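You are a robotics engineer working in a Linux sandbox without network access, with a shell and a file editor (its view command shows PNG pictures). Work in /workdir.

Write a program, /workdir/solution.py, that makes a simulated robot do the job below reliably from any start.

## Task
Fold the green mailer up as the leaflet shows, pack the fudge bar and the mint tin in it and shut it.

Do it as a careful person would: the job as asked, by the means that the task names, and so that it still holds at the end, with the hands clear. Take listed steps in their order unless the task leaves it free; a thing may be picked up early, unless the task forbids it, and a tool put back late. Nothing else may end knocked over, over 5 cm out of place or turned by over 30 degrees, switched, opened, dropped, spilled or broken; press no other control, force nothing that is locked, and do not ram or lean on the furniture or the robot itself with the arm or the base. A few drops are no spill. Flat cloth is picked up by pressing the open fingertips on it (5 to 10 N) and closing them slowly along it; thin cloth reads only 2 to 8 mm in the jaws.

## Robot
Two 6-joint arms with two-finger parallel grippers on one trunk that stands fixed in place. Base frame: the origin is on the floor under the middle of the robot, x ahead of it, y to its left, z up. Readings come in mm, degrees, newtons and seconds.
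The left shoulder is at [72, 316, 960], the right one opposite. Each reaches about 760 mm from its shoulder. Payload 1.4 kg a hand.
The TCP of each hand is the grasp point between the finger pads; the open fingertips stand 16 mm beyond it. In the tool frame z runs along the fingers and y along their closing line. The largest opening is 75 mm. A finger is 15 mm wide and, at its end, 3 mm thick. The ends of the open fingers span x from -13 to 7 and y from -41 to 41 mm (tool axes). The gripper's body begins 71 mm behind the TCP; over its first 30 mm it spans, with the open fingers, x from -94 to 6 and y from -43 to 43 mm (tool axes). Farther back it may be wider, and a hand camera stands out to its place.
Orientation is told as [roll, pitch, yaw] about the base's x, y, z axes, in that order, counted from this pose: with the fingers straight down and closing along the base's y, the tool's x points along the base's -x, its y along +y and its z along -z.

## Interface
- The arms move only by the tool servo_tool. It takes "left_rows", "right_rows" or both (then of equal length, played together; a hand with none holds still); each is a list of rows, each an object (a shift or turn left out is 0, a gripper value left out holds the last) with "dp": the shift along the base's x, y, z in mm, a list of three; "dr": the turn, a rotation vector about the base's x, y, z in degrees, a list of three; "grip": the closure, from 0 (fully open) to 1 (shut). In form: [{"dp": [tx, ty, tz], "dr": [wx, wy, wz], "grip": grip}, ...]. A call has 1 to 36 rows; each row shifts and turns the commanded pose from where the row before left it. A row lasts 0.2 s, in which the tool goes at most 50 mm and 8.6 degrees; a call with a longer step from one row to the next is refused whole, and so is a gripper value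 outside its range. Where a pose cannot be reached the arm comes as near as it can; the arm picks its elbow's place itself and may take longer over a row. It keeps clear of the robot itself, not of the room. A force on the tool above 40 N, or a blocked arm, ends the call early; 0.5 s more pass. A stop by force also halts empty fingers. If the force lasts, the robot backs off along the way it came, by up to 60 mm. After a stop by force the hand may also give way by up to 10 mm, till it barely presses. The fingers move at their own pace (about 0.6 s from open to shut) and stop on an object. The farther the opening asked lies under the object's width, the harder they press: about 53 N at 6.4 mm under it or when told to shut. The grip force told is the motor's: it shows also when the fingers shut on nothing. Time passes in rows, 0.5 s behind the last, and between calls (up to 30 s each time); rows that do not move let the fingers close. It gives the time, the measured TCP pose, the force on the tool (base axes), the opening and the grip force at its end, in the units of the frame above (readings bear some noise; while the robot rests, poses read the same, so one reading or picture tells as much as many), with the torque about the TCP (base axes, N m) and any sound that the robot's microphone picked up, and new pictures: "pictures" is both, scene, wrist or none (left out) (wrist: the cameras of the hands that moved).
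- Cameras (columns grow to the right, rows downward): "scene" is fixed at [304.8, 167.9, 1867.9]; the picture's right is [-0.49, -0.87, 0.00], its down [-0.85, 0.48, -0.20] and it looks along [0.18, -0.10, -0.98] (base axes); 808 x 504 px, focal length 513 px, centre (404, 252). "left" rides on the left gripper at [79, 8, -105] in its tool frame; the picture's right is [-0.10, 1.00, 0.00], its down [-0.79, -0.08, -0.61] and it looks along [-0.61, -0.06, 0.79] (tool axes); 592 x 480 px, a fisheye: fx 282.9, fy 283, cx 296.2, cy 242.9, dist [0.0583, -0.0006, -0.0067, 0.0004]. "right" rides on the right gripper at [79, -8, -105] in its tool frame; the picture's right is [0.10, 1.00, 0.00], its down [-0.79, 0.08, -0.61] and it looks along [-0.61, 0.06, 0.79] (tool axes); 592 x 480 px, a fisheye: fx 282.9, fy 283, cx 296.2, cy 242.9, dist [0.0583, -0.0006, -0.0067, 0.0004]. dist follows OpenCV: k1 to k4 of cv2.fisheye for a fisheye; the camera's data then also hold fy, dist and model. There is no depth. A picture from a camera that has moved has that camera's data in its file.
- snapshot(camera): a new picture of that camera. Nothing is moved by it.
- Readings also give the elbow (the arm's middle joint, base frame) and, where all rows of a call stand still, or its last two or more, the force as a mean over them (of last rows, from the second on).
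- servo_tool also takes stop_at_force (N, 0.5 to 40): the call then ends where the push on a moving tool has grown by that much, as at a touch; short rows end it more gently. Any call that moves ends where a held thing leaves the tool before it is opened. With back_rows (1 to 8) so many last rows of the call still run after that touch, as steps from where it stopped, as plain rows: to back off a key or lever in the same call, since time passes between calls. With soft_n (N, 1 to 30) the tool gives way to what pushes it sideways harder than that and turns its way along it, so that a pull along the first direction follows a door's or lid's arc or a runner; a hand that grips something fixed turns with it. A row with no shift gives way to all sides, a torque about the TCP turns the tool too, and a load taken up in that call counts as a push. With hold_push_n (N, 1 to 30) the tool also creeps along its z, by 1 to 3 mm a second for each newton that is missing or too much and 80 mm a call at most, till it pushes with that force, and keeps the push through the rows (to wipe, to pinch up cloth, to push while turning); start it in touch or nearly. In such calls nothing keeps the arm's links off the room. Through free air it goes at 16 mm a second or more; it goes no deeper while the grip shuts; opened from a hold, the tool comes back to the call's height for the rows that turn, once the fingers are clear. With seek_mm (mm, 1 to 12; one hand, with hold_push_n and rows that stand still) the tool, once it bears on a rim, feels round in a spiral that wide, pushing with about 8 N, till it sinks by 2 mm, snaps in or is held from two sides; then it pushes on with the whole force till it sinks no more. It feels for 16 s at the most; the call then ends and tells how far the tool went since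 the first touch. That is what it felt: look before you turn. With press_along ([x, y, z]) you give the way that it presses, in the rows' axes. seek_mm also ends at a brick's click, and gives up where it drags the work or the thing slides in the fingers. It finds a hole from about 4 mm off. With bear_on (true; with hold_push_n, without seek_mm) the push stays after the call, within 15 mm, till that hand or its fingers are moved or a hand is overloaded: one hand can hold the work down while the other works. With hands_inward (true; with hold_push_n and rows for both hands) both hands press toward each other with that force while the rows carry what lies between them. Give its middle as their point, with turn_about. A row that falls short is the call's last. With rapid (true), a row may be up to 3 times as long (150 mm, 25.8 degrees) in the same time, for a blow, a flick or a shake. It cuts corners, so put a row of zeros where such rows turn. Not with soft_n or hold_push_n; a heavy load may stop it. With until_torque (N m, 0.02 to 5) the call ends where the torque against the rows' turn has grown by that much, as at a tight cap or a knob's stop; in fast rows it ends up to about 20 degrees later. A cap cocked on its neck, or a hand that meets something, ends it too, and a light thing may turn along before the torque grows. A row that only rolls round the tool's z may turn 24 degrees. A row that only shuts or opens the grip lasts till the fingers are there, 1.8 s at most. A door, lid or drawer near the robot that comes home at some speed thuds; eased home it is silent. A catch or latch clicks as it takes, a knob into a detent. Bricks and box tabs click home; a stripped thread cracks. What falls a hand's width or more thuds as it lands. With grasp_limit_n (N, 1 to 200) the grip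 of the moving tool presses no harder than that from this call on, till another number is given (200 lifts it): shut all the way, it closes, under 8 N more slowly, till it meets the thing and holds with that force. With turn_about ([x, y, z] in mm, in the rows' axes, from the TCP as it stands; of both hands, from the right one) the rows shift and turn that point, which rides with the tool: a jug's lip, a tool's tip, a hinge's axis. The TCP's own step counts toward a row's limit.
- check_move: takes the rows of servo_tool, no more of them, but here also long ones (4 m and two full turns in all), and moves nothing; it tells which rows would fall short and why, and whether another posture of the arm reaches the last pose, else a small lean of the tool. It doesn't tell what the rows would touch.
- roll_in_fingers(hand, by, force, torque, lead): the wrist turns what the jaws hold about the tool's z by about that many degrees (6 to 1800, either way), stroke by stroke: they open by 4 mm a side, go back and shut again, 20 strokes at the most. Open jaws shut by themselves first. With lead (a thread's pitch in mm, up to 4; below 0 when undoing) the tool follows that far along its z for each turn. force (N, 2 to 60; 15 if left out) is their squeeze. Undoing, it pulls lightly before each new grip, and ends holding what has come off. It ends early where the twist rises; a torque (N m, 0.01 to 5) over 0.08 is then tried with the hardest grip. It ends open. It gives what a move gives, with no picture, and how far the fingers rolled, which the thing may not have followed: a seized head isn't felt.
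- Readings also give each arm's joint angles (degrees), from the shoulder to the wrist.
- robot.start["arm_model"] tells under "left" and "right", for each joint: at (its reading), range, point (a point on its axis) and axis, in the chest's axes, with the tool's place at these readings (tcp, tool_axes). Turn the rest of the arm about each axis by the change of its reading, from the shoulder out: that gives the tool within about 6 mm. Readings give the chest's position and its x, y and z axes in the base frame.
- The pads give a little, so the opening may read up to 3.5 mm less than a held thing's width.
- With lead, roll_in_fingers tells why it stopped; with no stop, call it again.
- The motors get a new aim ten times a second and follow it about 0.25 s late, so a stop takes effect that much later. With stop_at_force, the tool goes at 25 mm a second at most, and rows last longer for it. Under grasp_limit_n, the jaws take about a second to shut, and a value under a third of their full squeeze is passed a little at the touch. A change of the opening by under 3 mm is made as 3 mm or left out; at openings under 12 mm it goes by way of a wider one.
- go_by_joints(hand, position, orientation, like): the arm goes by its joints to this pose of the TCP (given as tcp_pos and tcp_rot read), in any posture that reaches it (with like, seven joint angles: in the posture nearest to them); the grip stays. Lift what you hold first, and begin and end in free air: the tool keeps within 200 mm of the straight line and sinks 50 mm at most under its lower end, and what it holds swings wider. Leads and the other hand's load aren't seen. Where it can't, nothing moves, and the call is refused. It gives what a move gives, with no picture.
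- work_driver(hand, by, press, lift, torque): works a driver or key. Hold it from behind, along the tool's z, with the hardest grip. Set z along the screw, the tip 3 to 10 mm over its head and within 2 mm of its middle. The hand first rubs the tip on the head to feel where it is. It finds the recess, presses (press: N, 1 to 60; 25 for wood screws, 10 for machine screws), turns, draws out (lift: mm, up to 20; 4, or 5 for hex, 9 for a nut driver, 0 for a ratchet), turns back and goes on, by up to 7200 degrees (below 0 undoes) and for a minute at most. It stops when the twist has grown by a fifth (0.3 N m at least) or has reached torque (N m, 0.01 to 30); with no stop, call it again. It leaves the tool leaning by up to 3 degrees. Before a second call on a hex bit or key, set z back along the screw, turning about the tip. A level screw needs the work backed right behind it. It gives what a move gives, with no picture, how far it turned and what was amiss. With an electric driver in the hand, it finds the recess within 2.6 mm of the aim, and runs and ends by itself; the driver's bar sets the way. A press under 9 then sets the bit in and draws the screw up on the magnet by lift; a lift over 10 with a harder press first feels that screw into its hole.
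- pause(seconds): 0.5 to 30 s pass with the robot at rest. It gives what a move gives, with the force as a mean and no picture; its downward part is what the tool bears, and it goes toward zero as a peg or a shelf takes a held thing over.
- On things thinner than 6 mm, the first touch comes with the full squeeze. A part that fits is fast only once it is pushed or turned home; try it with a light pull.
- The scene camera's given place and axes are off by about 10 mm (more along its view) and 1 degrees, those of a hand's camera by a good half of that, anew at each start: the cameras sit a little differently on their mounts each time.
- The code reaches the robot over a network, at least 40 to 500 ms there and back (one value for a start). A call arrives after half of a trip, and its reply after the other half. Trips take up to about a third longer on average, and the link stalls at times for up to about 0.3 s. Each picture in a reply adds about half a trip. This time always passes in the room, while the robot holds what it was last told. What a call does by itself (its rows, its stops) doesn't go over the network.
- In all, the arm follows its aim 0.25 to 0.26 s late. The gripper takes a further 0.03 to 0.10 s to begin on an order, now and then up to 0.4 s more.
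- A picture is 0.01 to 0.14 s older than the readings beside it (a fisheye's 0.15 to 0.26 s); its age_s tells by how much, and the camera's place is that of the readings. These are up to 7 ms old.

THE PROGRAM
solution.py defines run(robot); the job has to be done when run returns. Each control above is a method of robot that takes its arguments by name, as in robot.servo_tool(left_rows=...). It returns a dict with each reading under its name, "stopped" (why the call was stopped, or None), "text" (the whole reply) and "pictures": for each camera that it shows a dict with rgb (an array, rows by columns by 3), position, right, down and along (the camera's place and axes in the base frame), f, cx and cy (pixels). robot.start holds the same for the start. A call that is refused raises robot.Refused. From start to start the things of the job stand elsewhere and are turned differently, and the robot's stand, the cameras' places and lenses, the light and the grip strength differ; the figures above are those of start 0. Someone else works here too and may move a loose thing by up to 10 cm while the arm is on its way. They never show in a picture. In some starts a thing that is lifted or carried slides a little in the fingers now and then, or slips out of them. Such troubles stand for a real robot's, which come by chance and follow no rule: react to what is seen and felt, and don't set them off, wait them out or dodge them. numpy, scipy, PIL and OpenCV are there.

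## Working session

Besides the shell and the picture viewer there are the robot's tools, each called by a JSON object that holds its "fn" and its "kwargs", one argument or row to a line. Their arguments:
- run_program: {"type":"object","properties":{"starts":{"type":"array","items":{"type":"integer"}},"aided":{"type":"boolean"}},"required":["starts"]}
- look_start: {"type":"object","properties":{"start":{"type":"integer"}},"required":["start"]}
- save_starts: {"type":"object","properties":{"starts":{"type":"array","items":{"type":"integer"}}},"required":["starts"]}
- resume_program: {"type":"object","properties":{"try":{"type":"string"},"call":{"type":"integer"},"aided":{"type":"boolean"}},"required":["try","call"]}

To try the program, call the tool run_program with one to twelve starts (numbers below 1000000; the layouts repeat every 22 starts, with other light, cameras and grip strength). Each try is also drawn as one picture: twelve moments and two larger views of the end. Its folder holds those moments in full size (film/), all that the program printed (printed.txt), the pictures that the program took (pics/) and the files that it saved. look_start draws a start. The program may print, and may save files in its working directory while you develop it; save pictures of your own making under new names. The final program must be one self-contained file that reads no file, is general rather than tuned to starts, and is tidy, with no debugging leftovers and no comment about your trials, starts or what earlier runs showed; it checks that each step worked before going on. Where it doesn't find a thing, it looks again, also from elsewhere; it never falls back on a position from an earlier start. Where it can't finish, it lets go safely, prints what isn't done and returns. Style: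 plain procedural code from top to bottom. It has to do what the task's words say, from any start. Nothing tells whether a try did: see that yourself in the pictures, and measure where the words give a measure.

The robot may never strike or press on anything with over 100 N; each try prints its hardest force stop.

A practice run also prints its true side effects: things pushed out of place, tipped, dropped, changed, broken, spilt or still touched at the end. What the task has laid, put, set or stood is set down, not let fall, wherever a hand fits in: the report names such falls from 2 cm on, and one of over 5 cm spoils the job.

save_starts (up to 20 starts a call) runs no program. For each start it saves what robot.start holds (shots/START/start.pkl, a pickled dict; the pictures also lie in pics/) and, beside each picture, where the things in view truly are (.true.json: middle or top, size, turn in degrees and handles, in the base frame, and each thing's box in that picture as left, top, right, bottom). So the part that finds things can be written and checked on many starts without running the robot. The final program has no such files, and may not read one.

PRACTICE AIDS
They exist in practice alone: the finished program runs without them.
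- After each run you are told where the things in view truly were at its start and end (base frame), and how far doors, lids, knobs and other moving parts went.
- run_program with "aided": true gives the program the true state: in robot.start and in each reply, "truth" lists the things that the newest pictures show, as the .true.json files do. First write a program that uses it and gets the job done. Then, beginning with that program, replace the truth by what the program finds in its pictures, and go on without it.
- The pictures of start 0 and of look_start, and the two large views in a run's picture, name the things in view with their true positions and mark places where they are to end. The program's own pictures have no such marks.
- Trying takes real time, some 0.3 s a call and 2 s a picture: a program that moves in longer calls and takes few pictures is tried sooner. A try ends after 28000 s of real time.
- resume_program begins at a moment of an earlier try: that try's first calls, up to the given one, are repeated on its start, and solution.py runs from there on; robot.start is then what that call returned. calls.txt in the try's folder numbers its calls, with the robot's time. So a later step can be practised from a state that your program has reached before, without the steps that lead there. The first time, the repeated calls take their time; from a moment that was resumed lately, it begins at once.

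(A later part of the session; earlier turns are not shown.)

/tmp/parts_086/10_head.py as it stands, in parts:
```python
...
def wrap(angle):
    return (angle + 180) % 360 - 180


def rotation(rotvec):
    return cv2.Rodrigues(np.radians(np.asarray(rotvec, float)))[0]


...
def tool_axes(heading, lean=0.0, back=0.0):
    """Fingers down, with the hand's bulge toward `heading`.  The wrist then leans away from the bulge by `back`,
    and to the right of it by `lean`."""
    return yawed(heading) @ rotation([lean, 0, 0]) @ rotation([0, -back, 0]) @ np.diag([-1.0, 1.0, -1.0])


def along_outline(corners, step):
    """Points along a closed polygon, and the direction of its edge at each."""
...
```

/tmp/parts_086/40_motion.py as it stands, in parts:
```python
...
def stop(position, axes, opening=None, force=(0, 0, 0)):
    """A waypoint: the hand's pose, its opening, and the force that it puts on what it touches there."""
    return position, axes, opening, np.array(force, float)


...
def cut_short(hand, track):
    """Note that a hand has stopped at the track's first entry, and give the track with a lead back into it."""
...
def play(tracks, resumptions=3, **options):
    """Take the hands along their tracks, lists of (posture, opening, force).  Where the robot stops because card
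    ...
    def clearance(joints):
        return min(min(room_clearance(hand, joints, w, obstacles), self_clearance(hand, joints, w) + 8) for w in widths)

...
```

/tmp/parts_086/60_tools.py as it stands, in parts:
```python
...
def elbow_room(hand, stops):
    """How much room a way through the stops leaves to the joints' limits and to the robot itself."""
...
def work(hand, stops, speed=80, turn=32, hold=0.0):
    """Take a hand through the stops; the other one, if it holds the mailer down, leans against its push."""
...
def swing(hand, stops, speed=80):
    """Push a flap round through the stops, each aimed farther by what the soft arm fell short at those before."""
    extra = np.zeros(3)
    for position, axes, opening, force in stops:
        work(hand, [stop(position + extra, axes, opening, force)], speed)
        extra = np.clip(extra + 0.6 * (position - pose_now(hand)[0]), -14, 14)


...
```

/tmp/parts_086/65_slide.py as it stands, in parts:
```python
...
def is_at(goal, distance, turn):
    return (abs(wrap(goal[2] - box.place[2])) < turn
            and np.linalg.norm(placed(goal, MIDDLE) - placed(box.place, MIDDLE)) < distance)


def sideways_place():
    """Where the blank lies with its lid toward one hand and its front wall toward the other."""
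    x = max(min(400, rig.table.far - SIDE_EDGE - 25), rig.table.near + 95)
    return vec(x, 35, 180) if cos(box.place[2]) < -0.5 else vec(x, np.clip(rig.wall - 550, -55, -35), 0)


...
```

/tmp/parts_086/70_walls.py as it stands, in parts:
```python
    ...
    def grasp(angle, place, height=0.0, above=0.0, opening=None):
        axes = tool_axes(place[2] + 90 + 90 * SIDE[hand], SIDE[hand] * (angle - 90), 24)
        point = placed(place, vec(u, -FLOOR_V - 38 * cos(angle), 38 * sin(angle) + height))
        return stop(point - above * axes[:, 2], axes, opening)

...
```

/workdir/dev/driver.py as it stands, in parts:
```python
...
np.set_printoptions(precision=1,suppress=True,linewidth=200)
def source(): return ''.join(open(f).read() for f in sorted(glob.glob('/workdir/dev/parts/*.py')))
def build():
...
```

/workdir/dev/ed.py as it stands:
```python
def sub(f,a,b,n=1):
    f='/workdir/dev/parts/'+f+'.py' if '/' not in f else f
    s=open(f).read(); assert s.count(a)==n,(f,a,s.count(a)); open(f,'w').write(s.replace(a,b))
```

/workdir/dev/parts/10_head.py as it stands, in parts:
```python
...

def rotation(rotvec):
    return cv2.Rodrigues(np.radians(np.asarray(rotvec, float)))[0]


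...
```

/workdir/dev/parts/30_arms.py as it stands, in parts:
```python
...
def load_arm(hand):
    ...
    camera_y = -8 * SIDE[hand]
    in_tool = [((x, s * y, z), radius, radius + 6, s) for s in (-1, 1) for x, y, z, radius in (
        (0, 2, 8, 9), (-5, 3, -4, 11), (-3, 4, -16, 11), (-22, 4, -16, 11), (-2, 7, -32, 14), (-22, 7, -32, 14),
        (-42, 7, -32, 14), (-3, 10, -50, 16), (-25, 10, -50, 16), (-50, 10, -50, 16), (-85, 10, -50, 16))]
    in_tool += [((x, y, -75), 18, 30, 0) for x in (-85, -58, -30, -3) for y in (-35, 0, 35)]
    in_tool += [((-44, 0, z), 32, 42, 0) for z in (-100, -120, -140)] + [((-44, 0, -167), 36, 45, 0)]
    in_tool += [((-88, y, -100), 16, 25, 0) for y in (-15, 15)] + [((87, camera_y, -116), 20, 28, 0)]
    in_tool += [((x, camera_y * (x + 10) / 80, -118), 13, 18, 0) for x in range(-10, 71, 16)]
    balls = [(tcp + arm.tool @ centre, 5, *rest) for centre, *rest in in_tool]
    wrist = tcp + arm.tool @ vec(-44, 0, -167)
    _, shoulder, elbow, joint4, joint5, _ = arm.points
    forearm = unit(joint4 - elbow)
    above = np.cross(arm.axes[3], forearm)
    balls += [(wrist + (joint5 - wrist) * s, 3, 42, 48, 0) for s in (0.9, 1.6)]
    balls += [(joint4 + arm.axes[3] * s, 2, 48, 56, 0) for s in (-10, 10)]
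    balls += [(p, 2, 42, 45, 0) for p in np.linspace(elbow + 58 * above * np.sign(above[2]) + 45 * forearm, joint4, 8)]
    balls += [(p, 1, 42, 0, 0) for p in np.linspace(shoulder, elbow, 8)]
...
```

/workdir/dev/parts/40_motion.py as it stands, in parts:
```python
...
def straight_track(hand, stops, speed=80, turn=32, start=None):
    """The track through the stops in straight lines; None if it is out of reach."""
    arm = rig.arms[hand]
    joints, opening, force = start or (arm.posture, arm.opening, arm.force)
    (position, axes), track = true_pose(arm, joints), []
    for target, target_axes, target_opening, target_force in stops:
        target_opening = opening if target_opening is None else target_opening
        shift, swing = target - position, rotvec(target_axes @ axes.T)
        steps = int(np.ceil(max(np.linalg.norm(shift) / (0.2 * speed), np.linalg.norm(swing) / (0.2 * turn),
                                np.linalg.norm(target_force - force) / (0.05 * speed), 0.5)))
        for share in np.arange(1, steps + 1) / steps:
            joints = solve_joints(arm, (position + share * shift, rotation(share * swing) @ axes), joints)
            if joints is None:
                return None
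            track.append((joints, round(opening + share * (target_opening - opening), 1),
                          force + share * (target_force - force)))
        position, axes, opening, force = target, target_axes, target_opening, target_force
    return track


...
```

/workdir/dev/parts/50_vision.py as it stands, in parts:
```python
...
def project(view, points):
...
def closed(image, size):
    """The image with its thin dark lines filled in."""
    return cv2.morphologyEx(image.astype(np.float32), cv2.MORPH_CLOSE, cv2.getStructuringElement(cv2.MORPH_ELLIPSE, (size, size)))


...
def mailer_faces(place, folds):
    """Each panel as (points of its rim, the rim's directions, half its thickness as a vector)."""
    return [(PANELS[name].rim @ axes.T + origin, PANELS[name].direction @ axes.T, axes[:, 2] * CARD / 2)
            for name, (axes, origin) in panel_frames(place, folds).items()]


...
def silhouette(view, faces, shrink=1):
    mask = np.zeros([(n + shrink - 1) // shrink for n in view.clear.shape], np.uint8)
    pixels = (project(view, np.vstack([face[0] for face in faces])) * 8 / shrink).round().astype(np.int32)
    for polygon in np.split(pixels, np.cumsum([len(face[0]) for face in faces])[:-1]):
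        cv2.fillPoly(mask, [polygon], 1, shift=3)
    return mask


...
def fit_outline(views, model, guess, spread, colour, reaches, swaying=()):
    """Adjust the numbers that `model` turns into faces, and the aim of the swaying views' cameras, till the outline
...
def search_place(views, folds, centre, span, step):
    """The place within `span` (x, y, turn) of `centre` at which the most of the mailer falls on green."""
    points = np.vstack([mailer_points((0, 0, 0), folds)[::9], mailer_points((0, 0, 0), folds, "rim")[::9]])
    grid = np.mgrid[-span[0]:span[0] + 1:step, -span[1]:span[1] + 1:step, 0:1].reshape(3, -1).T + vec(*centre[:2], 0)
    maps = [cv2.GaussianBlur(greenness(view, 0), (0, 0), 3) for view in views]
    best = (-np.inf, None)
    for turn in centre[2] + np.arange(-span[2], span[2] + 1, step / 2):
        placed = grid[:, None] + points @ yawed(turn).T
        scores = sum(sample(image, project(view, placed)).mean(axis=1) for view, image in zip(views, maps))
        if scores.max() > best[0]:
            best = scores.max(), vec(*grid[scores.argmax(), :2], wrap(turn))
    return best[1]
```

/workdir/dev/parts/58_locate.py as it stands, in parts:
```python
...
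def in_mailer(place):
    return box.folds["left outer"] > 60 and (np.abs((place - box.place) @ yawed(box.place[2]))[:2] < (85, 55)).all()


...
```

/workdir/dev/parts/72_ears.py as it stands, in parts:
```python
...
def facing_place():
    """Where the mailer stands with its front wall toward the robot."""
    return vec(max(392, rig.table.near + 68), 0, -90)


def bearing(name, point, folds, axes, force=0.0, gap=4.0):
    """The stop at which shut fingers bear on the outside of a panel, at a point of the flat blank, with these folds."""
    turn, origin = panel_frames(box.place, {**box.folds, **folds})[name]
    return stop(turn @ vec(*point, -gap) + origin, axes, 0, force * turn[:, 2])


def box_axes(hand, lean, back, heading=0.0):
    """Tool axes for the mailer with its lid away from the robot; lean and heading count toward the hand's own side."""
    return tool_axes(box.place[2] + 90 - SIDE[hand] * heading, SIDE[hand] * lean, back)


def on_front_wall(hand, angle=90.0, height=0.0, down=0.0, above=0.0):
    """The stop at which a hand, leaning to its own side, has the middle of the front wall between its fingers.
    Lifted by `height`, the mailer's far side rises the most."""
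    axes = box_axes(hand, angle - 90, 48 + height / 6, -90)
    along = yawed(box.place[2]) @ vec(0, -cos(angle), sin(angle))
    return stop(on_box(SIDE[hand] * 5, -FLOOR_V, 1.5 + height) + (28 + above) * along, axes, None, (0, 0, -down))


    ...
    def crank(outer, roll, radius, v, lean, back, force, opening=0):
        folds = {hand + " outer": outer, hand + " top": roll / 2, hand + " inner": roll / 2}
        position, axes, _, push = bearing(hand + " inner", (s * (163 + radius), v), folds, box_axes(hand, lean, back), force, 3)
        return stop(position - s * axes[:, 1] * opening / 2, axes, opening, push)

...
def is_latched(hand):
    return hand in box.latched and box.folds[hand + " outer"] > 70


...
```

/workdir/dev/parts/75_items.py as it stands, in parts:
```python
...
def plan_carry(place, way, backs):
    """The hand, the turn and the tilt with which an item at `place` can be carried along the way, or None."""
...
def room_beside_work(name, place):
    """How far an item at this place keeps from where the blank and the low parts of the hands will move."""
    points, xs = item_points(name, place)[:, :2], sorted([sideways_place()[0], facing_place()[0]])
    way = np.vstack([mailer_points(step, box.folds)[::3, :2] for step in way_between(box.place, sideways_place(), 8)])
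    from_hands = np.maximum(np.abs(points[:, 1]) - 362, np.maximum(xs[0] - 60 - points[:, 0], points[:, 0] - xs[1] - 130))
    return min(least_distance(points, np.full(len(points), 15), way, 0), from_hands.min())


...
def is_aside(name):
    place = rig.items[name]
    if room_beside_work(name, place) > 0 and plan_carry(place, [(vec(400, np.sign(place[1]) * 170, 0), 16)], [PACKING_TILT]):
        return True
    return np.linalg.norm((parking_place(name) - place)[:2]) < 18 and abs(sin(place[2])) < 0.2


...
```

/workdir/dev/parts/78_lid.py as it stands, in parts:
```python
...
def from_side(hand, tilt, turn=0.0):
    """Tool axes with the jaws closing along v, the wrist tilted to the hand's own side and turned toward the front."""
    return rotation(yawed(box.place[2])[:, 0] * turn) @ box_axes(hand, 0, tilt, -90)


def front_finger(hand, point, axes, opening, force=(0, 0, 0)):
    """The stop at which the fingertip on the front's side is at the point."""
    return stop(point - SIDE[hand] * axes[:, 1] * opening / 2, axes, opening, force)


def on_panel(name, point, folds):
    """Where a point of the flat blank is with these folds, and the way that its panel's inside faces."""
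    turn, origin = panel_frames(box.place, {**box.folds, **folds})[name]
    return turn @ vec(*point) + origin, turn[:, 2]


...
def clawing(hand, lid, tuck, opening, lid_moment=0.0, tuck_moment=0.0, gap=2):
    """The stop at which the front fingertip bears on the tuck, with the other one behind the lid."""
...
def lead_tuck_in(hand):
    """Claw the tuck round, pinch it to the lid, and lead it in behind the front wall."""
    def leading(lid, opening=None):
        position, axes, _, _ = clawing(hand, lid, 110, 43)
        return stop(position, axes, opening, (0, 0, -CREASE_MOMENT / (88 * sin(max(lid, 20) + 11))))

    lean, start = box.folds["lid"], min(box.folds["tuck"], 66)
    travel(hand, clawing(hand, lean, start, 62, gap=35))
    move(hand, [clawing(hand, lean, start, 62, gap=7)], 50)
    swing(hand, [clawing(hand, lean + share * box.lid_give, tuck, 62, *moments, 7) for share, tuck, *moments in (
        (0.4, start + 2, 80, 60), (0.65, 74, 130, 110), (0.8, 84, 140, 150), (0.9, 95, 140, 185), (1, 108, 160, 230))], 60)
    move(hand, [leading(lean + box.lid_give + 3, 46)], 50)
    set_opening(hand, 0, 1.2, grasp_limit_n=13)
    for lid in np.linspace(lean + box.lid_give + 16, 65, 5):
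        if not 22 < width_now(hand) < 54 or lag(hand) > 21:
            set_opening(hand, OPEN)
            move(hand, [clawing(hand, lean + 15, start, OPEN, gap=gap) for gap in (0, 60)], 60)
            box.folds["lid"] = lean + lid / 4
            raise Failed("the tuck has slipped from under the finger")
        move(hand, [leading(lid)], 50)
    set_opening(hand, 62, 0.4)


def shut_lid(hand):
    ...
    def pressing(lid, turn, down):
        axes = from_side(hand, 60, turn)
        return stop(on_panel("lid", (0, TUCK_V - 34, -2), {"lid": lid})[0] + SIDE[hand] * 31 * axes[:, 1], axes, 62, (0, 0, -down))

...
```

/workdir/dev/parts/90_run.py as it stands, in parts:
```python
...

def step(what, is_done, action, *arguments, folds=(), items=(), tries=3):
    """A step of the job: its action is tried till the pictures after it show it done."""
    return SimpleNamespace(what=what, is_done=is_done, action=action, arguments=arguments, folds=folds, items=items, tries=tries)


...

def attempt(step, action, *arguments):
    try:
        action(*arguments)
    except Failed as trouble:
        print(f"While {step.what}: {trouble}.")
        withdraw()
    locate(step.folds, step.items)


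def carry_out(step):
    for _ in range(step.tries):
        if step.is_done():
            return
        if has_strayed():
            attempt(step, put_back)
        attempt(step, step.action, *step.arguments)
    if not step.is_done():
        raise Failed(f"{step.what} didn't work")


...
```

```bash
cd /workdir && awk 'length>120{print FILENAME":"FNR":"$0}' dev/parts/*.py | sed 's#dev/parts/##'; python3 -c "import black" 2>&1 | tail -1
```

```text
20_mailer.py:44:                ("inner", side + " top", 163.2, [(163.2, -52.6), (SIDE_EDGE, -52.6), (SIDE_EDGE, 52.6), (163.2, 52.6)])):
40_motion.py:71:            remains = {hand: cut_short(hand, tracks[hand][done - 1:] if hand in tracks else [(arm.posture, arm.opening, arm.force)])
40_motion.py:114:    play({hand: [(arm.posture, opening, arm.force * (1.02 + 0.02 * row)) for row in range(round(hold / 0.2))]}, **options)
40_motion.py:145:        return all(clearance(joints) + slack >= min([14] + [room - 1 + 0.3 * np.abs(joints - end).max() for end, room in ends])
40_motion.py:146:                   for joints in np.linspace(nodes[a], nodes[b], int(np.abs(nodes[a] - nodes[b]).max() / 2.5) + 4)[1:-1])
40_motion.py:156:        nodes += [posture(hand, (place, tool_axes(0, 0, back))) for place in places[4:] for back in (0, 30) if place[2] > 190]
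50_vision.py:39:    return cv2.morphologyEx(image.astype(np.float32), cv2.MORPH_CLOSE, cv2.getStructuringElement(cv2.MORPH_ELLIPSE, (size, size)))
50_vision.py:95:    return [along_outline(np.insert(square, axis, side, axis=1) * (size - vec(1, 1, 1)) / 2 + vec(0, 0, size[2] / 2), 6.0)
50_vision.py:182:    """1 where a view shows the mailer's colour, `for_items` for the items' colours, -1 for others, 0 where it shows nothing."""
50_vision.py:184:    return np.where(closed(view.colour["mailer"] > 1, 7), 1, np.where(item, for_items, -1)).astype(np.float32) * view.clear
55_calib.py:35:    """Fit the arms' joint offsets, their shifts, the cameras' mounts and the blank's place to views of the flat blank."""
55_calib.py:93:        novelty = [min(np.linalg.norm((joints - other) * vec(1, 1, 1, 1, 1, 0.5)) for other in taken) for joints, _ in options]
55_calib.py:124:    near = cv2.dilate(silhouette(scene, mailer_faces(box.place, box.folds)), np.ones((25, 25))) * scene.clear * first[0].clear
58_locate.py:13:    place = fit_outline(views, lambda values: mailer_faces(values, folds), place, vec(10, 10, 4), "mailer", (15, 9, 6), swaying)[0]
58_locate.py:20:    values, share = fit_outline(views, lambda values: mailer_faces(values[:3], {**folds, **dict(zip(names, values[3:]))}),
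58_locate.py:50:    raised = [(np.maximum(rim, (-np.inf, -np.inf, 20)),) for rim, _, _ in mailer_faces(box.place, box.folds) if rim[:, 2].max() > 30]
58_locate.py:71:        inside, around = ([cv2.filter2D(image, -1, part / part.sum(), borderType=cv2.BORDER_CONSTANT) for image in (shown, seen)]
58_locate.py:93:                    rig.sways = {view.name: lined.camera[1] @ view.camera[1].T for view, lined in zip(views[:3], lined_up)}
60_tools.py:80:        stops.append(at(length * cos(a), length * sin(a) + 0.5, 6 - 0.85 * a, 40, push * cos(a) + 2 * sin(a), 2 * cos(a) - push * sin(a)))
70_walls.py:9:    """The u of the line across the sideways mailer along which the hands work, or of one so much farther from the robot."""
70_walls.py:90:    way = [box.place + share * vec(*(goal - box.place)[:2], wrap(goal[2] - box.place[2])) for share in np.linspace(0, 1, 9)]
70_walls.py:97:    stops = roomy(hand, [[grasp(angle, box.place, 0, 42, 50), grasp(angle, box.place), *(grasp(angle, place, 3) for place in way),
72_ears.py:53:    hand = max(HANDS, key=lambda hand: elbow_room(hand, [stop(*on_front_wall(hand, above=above)[:2], 56) for above in (60, 0)]))
72_ears.py:101:        position, axes, _, push = bearing(hand + " inner", (s * (163 + radius), v), folds, box_axes(hand, lean, back), force, 3)
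72_ears.py:109:    work(hand, [crank(a, 0, 44, v, 50, back, 2) for a, v, back in ((15, -15, 0), (35, -8, 8), (55, 0, 18), (75, 6, 28), (92, 10, 36))], 130)
72_ears.py:110:    work(hand, [crank(92, roll, 40, 12, lean, 42, 5, opening) for roll, lean, opening in ((25, 35, 0), (45, 18, 0), (65, 5, 30), (80, 0, 66))], 80)
72_ears.py:120:        position, axes, _, push = bearing(name, (s * (FLOOR_U + radius), 12), {name: angle}, box_axes(hand, lean, 42), force, 3)
75_items.py:61:    from_hands = np.maximum(np.abs(points[:, 1]) - 362, np.maximum(xs[0] - 60 - points[:, 0], points[:, 0] - xs[1] - 130))
75_items.py:76:    if room_beside_work(name, place) > 0 and plan_carry(place, [(vec(400, np.sign(place[1]) * 170, 0), 16)], [PACKING_TILT]):
78_lid.py:23:    """The stop at which a hand has the tuck between its fingers, with the lid and the tuck at these angles or as they are."""
78_lid.py:48:        return front_finger(hand, point, from_side(hand, 62, box.folds["lid"] + max(0, 8 - angle / 5)), 62, force * inward)
78_lid.py:94:    """With the mailer held down by a side wall, bend the tuck forward; where the wrist goes no farther, lean the lid back."""
78_lid.py:119:        (0.4, start + 2, 80, 60), (0.65, 74, 130, 110), (0.8, 84, 140, 150), (0.9, 95, 140, 185), (1, 108, 160, 230))], 60)
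78_lid.py:136:        return stop(on_panel("lid", (0, TUCK_V - 34, -2), {"lid": lid})[0] + SIDE[hand] * 31 * axes[:, 1], axes, 62, (0, 0, -down))
90_run.py:17:    return SimpleNamespace(what=what, is_done=is_done, action=action, arguments=arguments, folds=folds, items=items, tries=tries)
90_run.py:36:    steps += [step(f"folding the {hand} ears in", folded(70, *ears[hand]), fold_ears, hand, folds=walls) for hand in HANDS]
ModuleNotFoundError: No module named 'black'
```

```bash
cd /workdir && cp -r dev/parts /tmp/parts_087 && cat > /tmp/e6.py <<'EOF'
import sys,re; sys.path.insert(0,'dev')
from ed import sub
sub('10_head','''def rotation(rotvec):
    return cv2.Rodrigues(np.radians(np.asarray(rotvec, float)))[0]''','''def rotation(vector):
    return cv2.Rodrigues(np.radians(np.asarray(vector, float)))[0]''')
sub('20_mailer','''("inner", side + " top", 163.2, [(163.2, -52.6)''','''("inner", side + " top", 163.2,
                 [(163.2, -52.6)''')
sub('30_arms','5, *rest) for centre, *rest in in_tool]','5, *sizes) for centre, *sizes in in_tool]')
sub('40_motion','''            remains = {hand: cut_short(hand, tracks[hand][done - 1:] if hand in tracks else [(arm.posture, arm.opening, arm.force)])
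                       for hand, arm in rig.arms.items()}
''','''            standing = {hand: [(arm.posture, arm.opening, arm.force)] for hand, arm in rig.arms.items()}
            remains = {hand: cut_short(hand, tracks[hand][done - 1:] if hand in tracks else standing[hand])
                       for hand in HANDS}
''')
sub('40_motion','shift, swing = target','shift, twist = target'); sub('40_motion','np.linalg.norm(swing)','np.linalg.norm(twist)'); sub('40_motion','share * swing','share * twist')
sub('40_motion','''    play({hand: [(arm.posture, opening, arm.force * (1.02 + 0.02 * row)) for row in range(round(hold / 0.2))]}, **options)''',
'''    track = [(arm.posture, opening, arm.force * (1.02 + 0.02 * row)) for row in range(round(hold / 0.2))]
    play({hand: track}, **options)''')
sub('40_motion','''        return all(clearance(joints) + slack >= min([14] + [room - 1 + 0.3 * np.abs(joints - end).max() for end, room in ends])
                   for joints in np.linspace(nodes[a], nodes[b], int(np.abs(nodes[a] - nodes[b]).max() / 2.5) + 4)[1:-1])
''','''        for joints in np.linspace(nodes[a], nodes[b], int(np.abs(nodes[a] - nodes[b]).max() / 2.5) + 4)[1:-1]:
            needed = min([14] + [room - 1 + 0.3 * np.abs(joints - end).max() for end, room in ends])
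            if clearance(joints) + slack < needed:
                return False
        return True
''')
sub('40_motion','''tool_axes(0, 0, back))) for place in places[4:]''','''tool_axes(0, 0, back)))
                  for place in places[4:]''')
sub('50_vision','''    return cv2.morphologyEx(image.astype(np.float32), cv2.MORPH_CLOSE, cv2.getStructuringElement(cv2.MORPH_ELLIPSE, (size, size)))''',
'''    disc = cv2.getStructuringElement(cv2.MORPH_ELLIPSE, (size, size))
    return cv2.morphologyEx(image.astype(np.float32), cv2.MORPH_CLOSE, disc)''')
sub('50_vision','''    return [along_outline(np.insert(square, axis, side, axis=1) * (size - vec(1, 1, 1)) / 2 + vec(0, 0, size[2] / 2), 6.0)''',
'''    return [along_outline(np.insert(square, axis, side, axis=1) * (size - 1) / 2 + vec(0, 0, size[2] / 2), 6.0)''')
sub('50_vision','''"""1 where a view shows the mailer's colour, `for_items` for the items' colours, -1 for others, 0 where it shows nothing."""''',
'''"""1 where a view shows the mailer's colour, `for_items` for an item's, -1 for others, 0 where it is hidden."""''')
sub('50_vision','''    return np.where(closed(view.colour["mailer"] > 1, 7), 1, np.where(item, for_items, -1)).astype(np.float32) * view.clear''',
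'''    green = closed(view.colour["mailer"] > 1, 7)
    return np.where(green, 1, np.where(item, for_items, -1)).astype(np.float32) * view.clear''')
sub('50_vision','        placed = grid[:, None]','        spots = grid[:, None]'); sub('50_vision','project(view, placed)','project(view, spots)')
sub('55_calib','''"""Fit the arms' joint offsets, their shifts, the cameras' mounts and the blank's place to views of the flat blank."""''',
'''"""Fit the arms' joint offsets and shifts, the cameras' mounts and the flat blank's place to views of it."""''')
sub('55_calib',''' for other in taken) for joints, _ in options]''',''' for other in taken)
                   for joints, _ in options]''')
sub('55_calib','''    near = cv2.dilate(silhouette(scene, mailer_faces(box.place, box.folds)), np.ones((25, 25))) * scene.clear * first[0].clear
''','''    near = cv2.dilate(silhouette(scene, mailer_faces(box.place, box.folds)), np.ones((25, 25)))
    near *= scene.clear * first[0].clear
''')
sub('58_locate','''place, vec(10, 10, 4), "mailer", (15, 9, 6), swaying)[0]''','''place, vec(10, 10, 4),
                        "mailer", (15, 9, 6), swaying)[0]''')
sub('58_locate','''    values, share = fit_outline(views, lambda values: mailer_faces(values[:3], {**folds, **dict(zip(names, values[3:]))}),
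                                np.r_[place, [folds[name] for name in names]], np.r_[10, 10, 4, [3] * len(names)],
                                "mailer", (7, 4, 3), swaying)
''','''    values, share = fit_outline(
        views, lambda values: mailer_faces(values[:3], {**folds, **dict(zip(names, values[3:]))}),
        np.r_[place, [folds[name] for name in names]], np.r_[10, 10, 4, [3] * len(names)], "mailer", (7, 4, 3), swaying)
''')
sub('58_locate','''(-np.inf, -np.inf, 20)),) for rim''','''(-np.inf, -np.inf, 20)),)
              for rim''')
sub('58_locate','''borderType=cv2.BORDER_CONSTANT) for image in (shown, seen)]
                          for part in''','''borderType=cv2.BORDER_CONSTANT)
                           for image in (shown, seen)] for part in''')
sub('58_locate','''{view.name: lined.camera[1] @ view.camera[1].T for view, lined in zip(views[:3], lined_up)}''','''{old.name: new.camera[1] @ old.camera[1].T for old, new in zip(views[:3], lined_up)}''')
sub('60_tools','''6 - 0.85 * a, 40, push * cos(a)''','''6 - 0.85 * a, 40,
                        push * cos(a)''')
sub('70_walls','''"""The u of the line across the sideways mailer along which the hands work, or of one so much farther from the robot."""''',
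'''"""The u of the line on which the hands work at the sideways mailer, or of one so much farther from the robot."""''')
sub('70_walls','''    way = [box.place + share * vec(*(goal - box.place)[:2], wrap(goal[2] - box.place[2])) for share in np.linspace(0, 1, 9)]''',
'''    way = np.linspace(box.place, vec(*goal[:2], box.place[2] + wrap(goal[2] - box.place[2])), 9)''')
sub('70_walls','''grasp(angle, box.place), *(grasp(angle, place, 3) for place in way),
''','''grasp(angle, box.place),
                          *(grasp(angle, place, 3) for place in way),
''')
sub('72_ears','''    hand = max(HANDS, key=lambda hand: elbow_room(hand, [stop(*on_front_wall(hand, above=above)[:2], 56) for above in (60, 0)]))''',
'''    ways = {hand: [stop(*on_front_wall(hand, above=above)[:2], 56) for above in (60, 0)] for hand in HANDS}
    hand = max(HANDS, key=lambda hand: elbow_room(hand, ways[hand]))''')
sub('72_ears','''        position, axes, _, push = bearing(hand + " inner", (s * (163 + radius), v), folds, box_axes(hand, lean, back), force, 3)''',
'''        axes = box_axes(hand, lean, back)
        position, _, _, push = bearing(hand + " inner", (s * (163 + radius), v), folds, axes, force, 3)''')
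sub('72_ears','''    work(hand, [crank(a, 0, 44, v, 50, back, 2) for a, v, back in ((15''','''    work(hand, [crank(a, 0, 44, v, 50, back, 2)
                for a, v, back in ((15''')
sub('72_ears','''lean, 42, 5, opening) for roll, lean''','''lean, 42, 5, opening)
                for roll, lean''')
sub('72_ears','''        position, axes, _, push = bearing(name, (s * (FLOOR_U + radius), 12), {name: angle}, box_axes(hand, lean, 42), force, 3)''',
'''        axes = box_axes(hand, lean, 42)
        position, _, _, push = bearing(name, (s * (FLOOR_U + radius), 12), {name: angle}, axes, force, 3)''')
sub('75_items','''    from_hands = np.maximum(np.abs(points[:, 1]) - 362, np.maximum(xs[0] - 60 - points[:, 0], points[:, 0] - xs[1] - 130))''',
'''    x, y = points.T
    from_hands = np.max([np.abs(y) - 362, xs[0] - 60 - x, x - xs[1] - 130], axis=0)''')
sub('75_items','''    if room_beside_work(name, place) > 0 and plan_carry(place, [(vec(400, np.sign(place[1]) * 170, 0), 16)], [PACKING_TILT]):''',
'''    beside = vec(400, np.sign(place[1]) * 170, 0)
    if room_beside_work(name, place) > 0 and plan_carry(place, [(beside, 16)], [PACKING_TILT]):''')
sub('78_lid','''"""The stop at which a hand has the tuck between its fingers, with the lid and the tuck at these angles or as they are."""''',
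'''"""The stop at which a hand has the tuck between its fingers, with lid and tuck at these folds or as they are."""''')
sub('78_lid','''        return front_finger(hand, point, from_side(hand, 62, box.folds["lid"] + max(0, 8 - angle / 5)), 62, force * inward)''',
'''        axes = from_side(hand, 62, box.folds["lid"] + max(0, 8 - angle / 5))
        return front_finger(hand, point, axes, 62, force * inward)''')
sub('78_lid','''"""With the mailer held down by a side wall, bend the tuck forward; where the wrist goes no farther, lean the lid back."""''',
'''"""Hold the mailer down and bend the tuck forward; where the wrist goes no farther, lean the lid back."""''')
sub('78_lid','''    swing(hand, [clawing(hand, lean + share * box.lid_give, tuck, 62, *moments, 7) for share, tuck, *moments in (
        (0.4, start + 2, 80, 60), (0.65, 74, 130, 110), (0.8, 84, 140, 150), (0.9, 95, 140, 185), (1, 108, 160, 230))], 60)''',
'''    way = (0.4, start + 2, 80, 60), (0.65, 74, 130, 110), (0.8, 84, 140, 150), (0.9, 95, 140, 185), (1, 108, 160, 230)
    swing(hand, [clawing(hand, lean + share * box.lid_give, tuck, 62, *moments, 7)
                 for share, tuck, *moments in way], 60)''')
sub('78_lid','''        axes = from_side(hand, 60, turn)
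        return stop(on_panel("lid", (0, TUCK_V - 34, -2), {"lid": lid})[0] + SIDE[hand] * 31 * axes[:, 1], axes, 62, (0, 0, -down))''',
'''        point, axes = on_panel("lid", (0, TUCK_V - 34, -2), {"lid": lid})[0], from_side(hand, 60, turn)
        return stop(point + SIDE[hand] * 31 * axes[:, 1], axes, 62, (0, 0, -down))''')
s=open('dev/parts/90_run.py').read()
i,j=s.index('def step(what'),s.index('def attempt(')
s=s[:i]+'''def make_step(what, is_done, action, *arguments, folds=(), items=(), tries=3):
    """A step of the job: its action is tried till the pictures after it, of these folds and items, show it done."""
    return SimpleNamespace(what=what, is_done=is_done, action=lambda: action(*arguments),
                           folds=folds, items=items, tries=tries)


def folded(angle, *names):
    return lambda: all(box.folds[name] > angle for name in names)


def job():
    ears = {hand: (hand + " back ear", hand + " front ear") for hand in HANDS}
    walls = ("front", "back", "lid") + ears["left"] + ears["right"]
    clearing = [make_step(f"putting the {name} aside", lambda name=name: is_aside(name), put_aside, name, items=[name])
                for name in ITEMS]
    return [
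        *clearing,
        make_step("laying the blank out", lambda: is_at(sideways_place(), 22, 6), slide_blank, items=ITEMS, tries=12),
        *clearing,
        make_step("starting the front wall", folded(12, "front"), start_front_wall, folds=("front", "back", "floor")),
        make_step("folding the back wall up", folded(60, "back"), fold_back_wall, folds=walls),
        make_step("folding the front wall up", folded(66, "front"), fold_front_wall, folds=walls),
        make_step("turning the mailer", lambda: is_at(facing_place(), 45, 14), turn_box, folds=walls),
        *(make_step(f"folding the {hand} ears in", folded(70, *ears[hand]), fold_ears, hand, folds=walls)
          for hand in HANDS),
        *(make_step(f"rolling the {hand} wall in", lambda hand=hand: is_latched(hand), fold_side_wall, hand,
                    folds=("front", "back", "lid", hand + " outer")) for hand in HANDS[::-1]),
        *(make_step(f"packing the {name}", lambda name=name: in_mailer(rig.items[name]), pack, name,
                    folds=["lid"], items=ITEMS, tries=5) for name in ITEMS),
        *(make_step(f"folding the {hand} wing", folded(90, hand + " wing"), fold_wing, hand,
                    folds=("lid", "tuck", hand + " wing")) for hand in HANDS[::-1]),
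        make_step("folding the tuck", is_tuck_folded, fold_tuck, "right", folds=("lid", "tuck")),
        make_step("shutting the lid", folded(80, "lid"), shut_lid, "right",
                  folds=("lid", "tuck", "left wing", "right wing"), tries=8)]


'''+s[j:]
open('dev/parts/90_run.py','w').write(s)
sub('90_run','''def attempt(step, action, *arguments):
    try:
        action(*arguments)''','''def attempt(step, action):
    try:
        action()''')
sub('90_run','attempt(step, step.action, *step.arguments)','attempt(step, step.action)')
import glob
for f in sorted(glob.glob('dev/parts/*.py'))[:-1]:
    t=open(f).read().rstrip('\n')+'\n\n\n'; open(f,'w').write(t)
EOF
python3 /tmp/e6.py; python3 dev/lint.py; awk 'length>120{print FILENAME":"FNR":"$0}' dev/parts/*.py; grep -n "arguments" dev/*.py | cut -c1-160
```

```text
unused top ['run']
attrs never read set()
1859 lines; >120: 0 max 120 triple blanks 1
dev/dryjob.py:19:            t=time.time(); r=attempt(M,s.action,*s.arguments)
dev/dryjob.py:22:            if s.action==M.put_aside and 'FAIL' not in r: out.append('->%s'%M.rig.items[s.arguments[0]].round().astype(int).tolist())
dev/monte.py:36:    s=M.job()[i]; res=attempt(M,s.action,*s.arguments); W=dict(M.worst)
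```

```bash
cd /workdir && ls dev dev/parts && cat dev/dryjob.py && sed -n 1,60p dev/monte.py && cat dev/stub.py
```

```text
dev:
__pycache__
brief.py
driver.py
dry.py
dryjob.py
ed.py
errs.py
guard.pkl
guard2.pkl
guardfit.py
kin.py
lib0.py
lint.py
look.py
mont.py
monte.py
monte_back.py
parts
relook.py
reseq.py
search.py
shape.py
sim.py
stub.py
sum.sh
sway.py
vis.py

dev/parts:
10_head.py
20_mailer.py
30_arms.py
40_motion.py
50_vision.py
55_calib.py
57_table.py
58_locate.py
60_tools.py
65_slide.py
70_walls.py
72_ears.py
75_items.py
78_lid.py
90_run.py
"""kinematic dry run of the whole job on saved starts, with every step taken as successful"""
import sys; sys.path.insert(0,'/workdir/dev')
import json,numpy as np,types,time,traceback
from kin import make,attempt
def dry(n,first=0,last=None,verbose=False):
    T=json.load(open(f'/workdir/shots/{n}/pics/000_scene.true.json'))['things']
    for c in('left','right'): T+=json.load(open(f'/workdir/shots/{n}/pics/000_{c}.true.json'))['things']
    T={t['name']:np.array([*t['centre'][:2],t['yaw']],float) for t in T if 'yaw' in t and 'centre' in t}
    M=make(T['green mailer'],n=n); st=M.rig.robot.start
    M.map_table([M.make_view(c,st['pictures'][c]) for c in('scene','left','right')])
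    M.rig.items={k:T[k] for k in M.ITEMS}
    M.take_views=lambda *a:[]; M.fit_item=lambda name,views:M.rig.items[name]; M.grip_card=lambda h,f:M.set_opening(h,0)
    M.width_now=lambda h:48 if M.rig.arms[h].opening==0 else M.rig.arms[h].opening
    seat=M.seat_tabs; M.seat_tabs=lambda h:(M.box.latched.add(h),seat(h))
    out=['%d near%d far%d %d..%d'%(n,M.rig.table.near,M.rig.table.far,M.rig.table.right,M.rig.table.left)]
    for i,s in list(enumerate(M.job()))[first:last]:
        for k in range(s.tries):
            if s.is_done(): break
            t=time.time(); r=attempt(M,s.action,*s.arguments)
            if 'FAIL' in r or verbose: out.append('[%d %s %s]'%(i,s.action.__name__,r))
            else: out.append('%d:j%.0f/g%.0f'%(i,min(w[0] for w in M.worst.values()),min(w[2] for w in M.worst.values())))
            if s.action==M.put_aside and 'FAIL' not in r: out.append('->%s'%M.rig.items[s.arguments[0]].round().astype(int).tolist())
            if 'FAIL' in r: return ' '.join(out)
            for h in M.HANDS:
                r=attempt(M,M.rest,h)
                if 'FAIL' in r: out.append('[%d rest %s]'%(i,h)); return ' '.join(out)
        else:
            if not s.is_done(): out.append('[%d never done]'%i); break
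    return ' '.join(out)
if __name__=='__main__':
    from multiprocessing import Pool
    a=sys.argv[1].split(':'); first,last=int(a[0] or 0),(int(a[1]) if a[1] else None)
    with Pool(2) as p:
        for r in p.starmap(dry,[(int(n),first,last) for n in sys.argv[2:]]): print(r)
"""kinematic Monte Carlo of single steps with perturbed box places and arm offsets"""
import sys; sys.path.insert(0,'/workdir/dev')
import numpy as np,types,collections
from kin import make,attempt
E=lambda h,a:{h+' back ear':a,h+' front ear':a}
S=lambda h:{h+' '+p:90 for p in('outer','top','inner','front ear','back ear')}
def state(i,r):
    f={}
    if i==6: f.update(floor=3,front=r.uniform(14,28),back=6)
    if i>=7: f.update(front=r.uniform(14,28),back=r.uniform(68,86),lid=r.uniform(-2,4))
    if i>=8: f.update(front=r.uniform(74,88))
    if i>=10: f.update(E('left',92))
    if i>=11: f.update(E('right',92))
    if i>=12: f.update(S('right'),front=90,back=90)
    if i>=13: f.update(S('left'))
    if i>=15: f.update(tuck=r.uniform(-3,5))
    if i>=16: f['right wing']=100
    if i>=17: f['left wing']=100
    if i>=18: f.update(tuck=r.uniform(54,68),lid=r.uniform(-12,-3))
    return f
def one(i,seed):
    r=np.random.default_rng(seed*100+i)
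    if i<=8:
        flip=r.random()<.3; place=(r.uniform(330,445),(35 if flip else -45)+r.uniform(-35,35),(180 if flip else 0)+r.uniform(-8,8))
    else: place=(r.uniform(375,420),r.uniform(-18,18),-90+r.uniform(-5,5))
    M=make(place,state(i,r),n=int(r.integers(20)))
    for h,a in M.rig.arms.items():
        a.offsets=r.normal(0,1,6)*[.5,.8,1,2.7,1.6,2.3]+[0,0,0,1,0,0]; a.shift=r.normal(0,3,3); a.aim=a.posture=M.posture(h,M.rest_pose(h))
    near=np.clip(place[0]-r.uniform(80,200),165,335); far=max(near+430,place[0]+240)
    M.rig.table=types.SimpleNamespace(near=near,far=far,left=600,right=-500)
    M.rig.fixtures=np.mgrid[far:far+1,-450:451:25,20:321:25].reshape(3,-1).T.astype(float)
    if i>=12: M.box.latched={'right'}
    M.grip_card=lambda h,f:M.set_opening(h,0); M.width_now=lambda h:(40 if i==18 else 9) if M.rig.arms[h].opening==0 else M.rig.arms[h].opening
    M.rig.reply.update(left_finger_force=10,right_finger_force=10)
    seat=M.seat_tabs; M.seat_tabs=lambda h:(M.box.latched.add(h),seat(h))
    s=M.job()[i]; res=attempt(M,s.action,*s.arguments); W=dict(M.worst)
    if 'FAIL' not in res:
        for h in M.HANDS:
            q=attempt(M,M.rest,h)
            if 'FAIL' in q: res='FAIL rest '+h
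    return i,seed,np.round(place),res,min(W.values(),key=lambda w:w[0])[:2] if W else (99,0),min(W.values(),key=lambda w:w[2])[2:] if W else (99,0)
if __name__=='__main__':
    from multiprocessing import Pool
    import driver; L=driver.source().split('\n'); N=int(sys.argv[1])
    with Pool(2) as p:
        for i in map(int,sys.argv[2:]):
            R=p.starmap(one,[(i,s) for s in range(N)]); F=[r for r in R if 'FAIL' in r[3]]
            print('step',i,'fails',len(F),'/',N,*[(r[1],r[2].tolist(),r[3]) for r in F[:5]])
            print('   joint',*['%.0f%s%s'%(*r[4],r[2].astype(int).tolist()) for r in sorted(R,key=lambda r:r[4][0])[:4]])
            print('   guard',*['%.0f@%d%s'%(*r[5],r[2].astype(int).tolist()) for r in sorted(R,key=lambda r:r[5][0])[:6]],'n<2:',sum(r[5][0]<2 for r in R),flush=True)
import sys; sys.path.insert(0,'/workdir/dev')
import driver
def run(robot): driver.main(robot)
```

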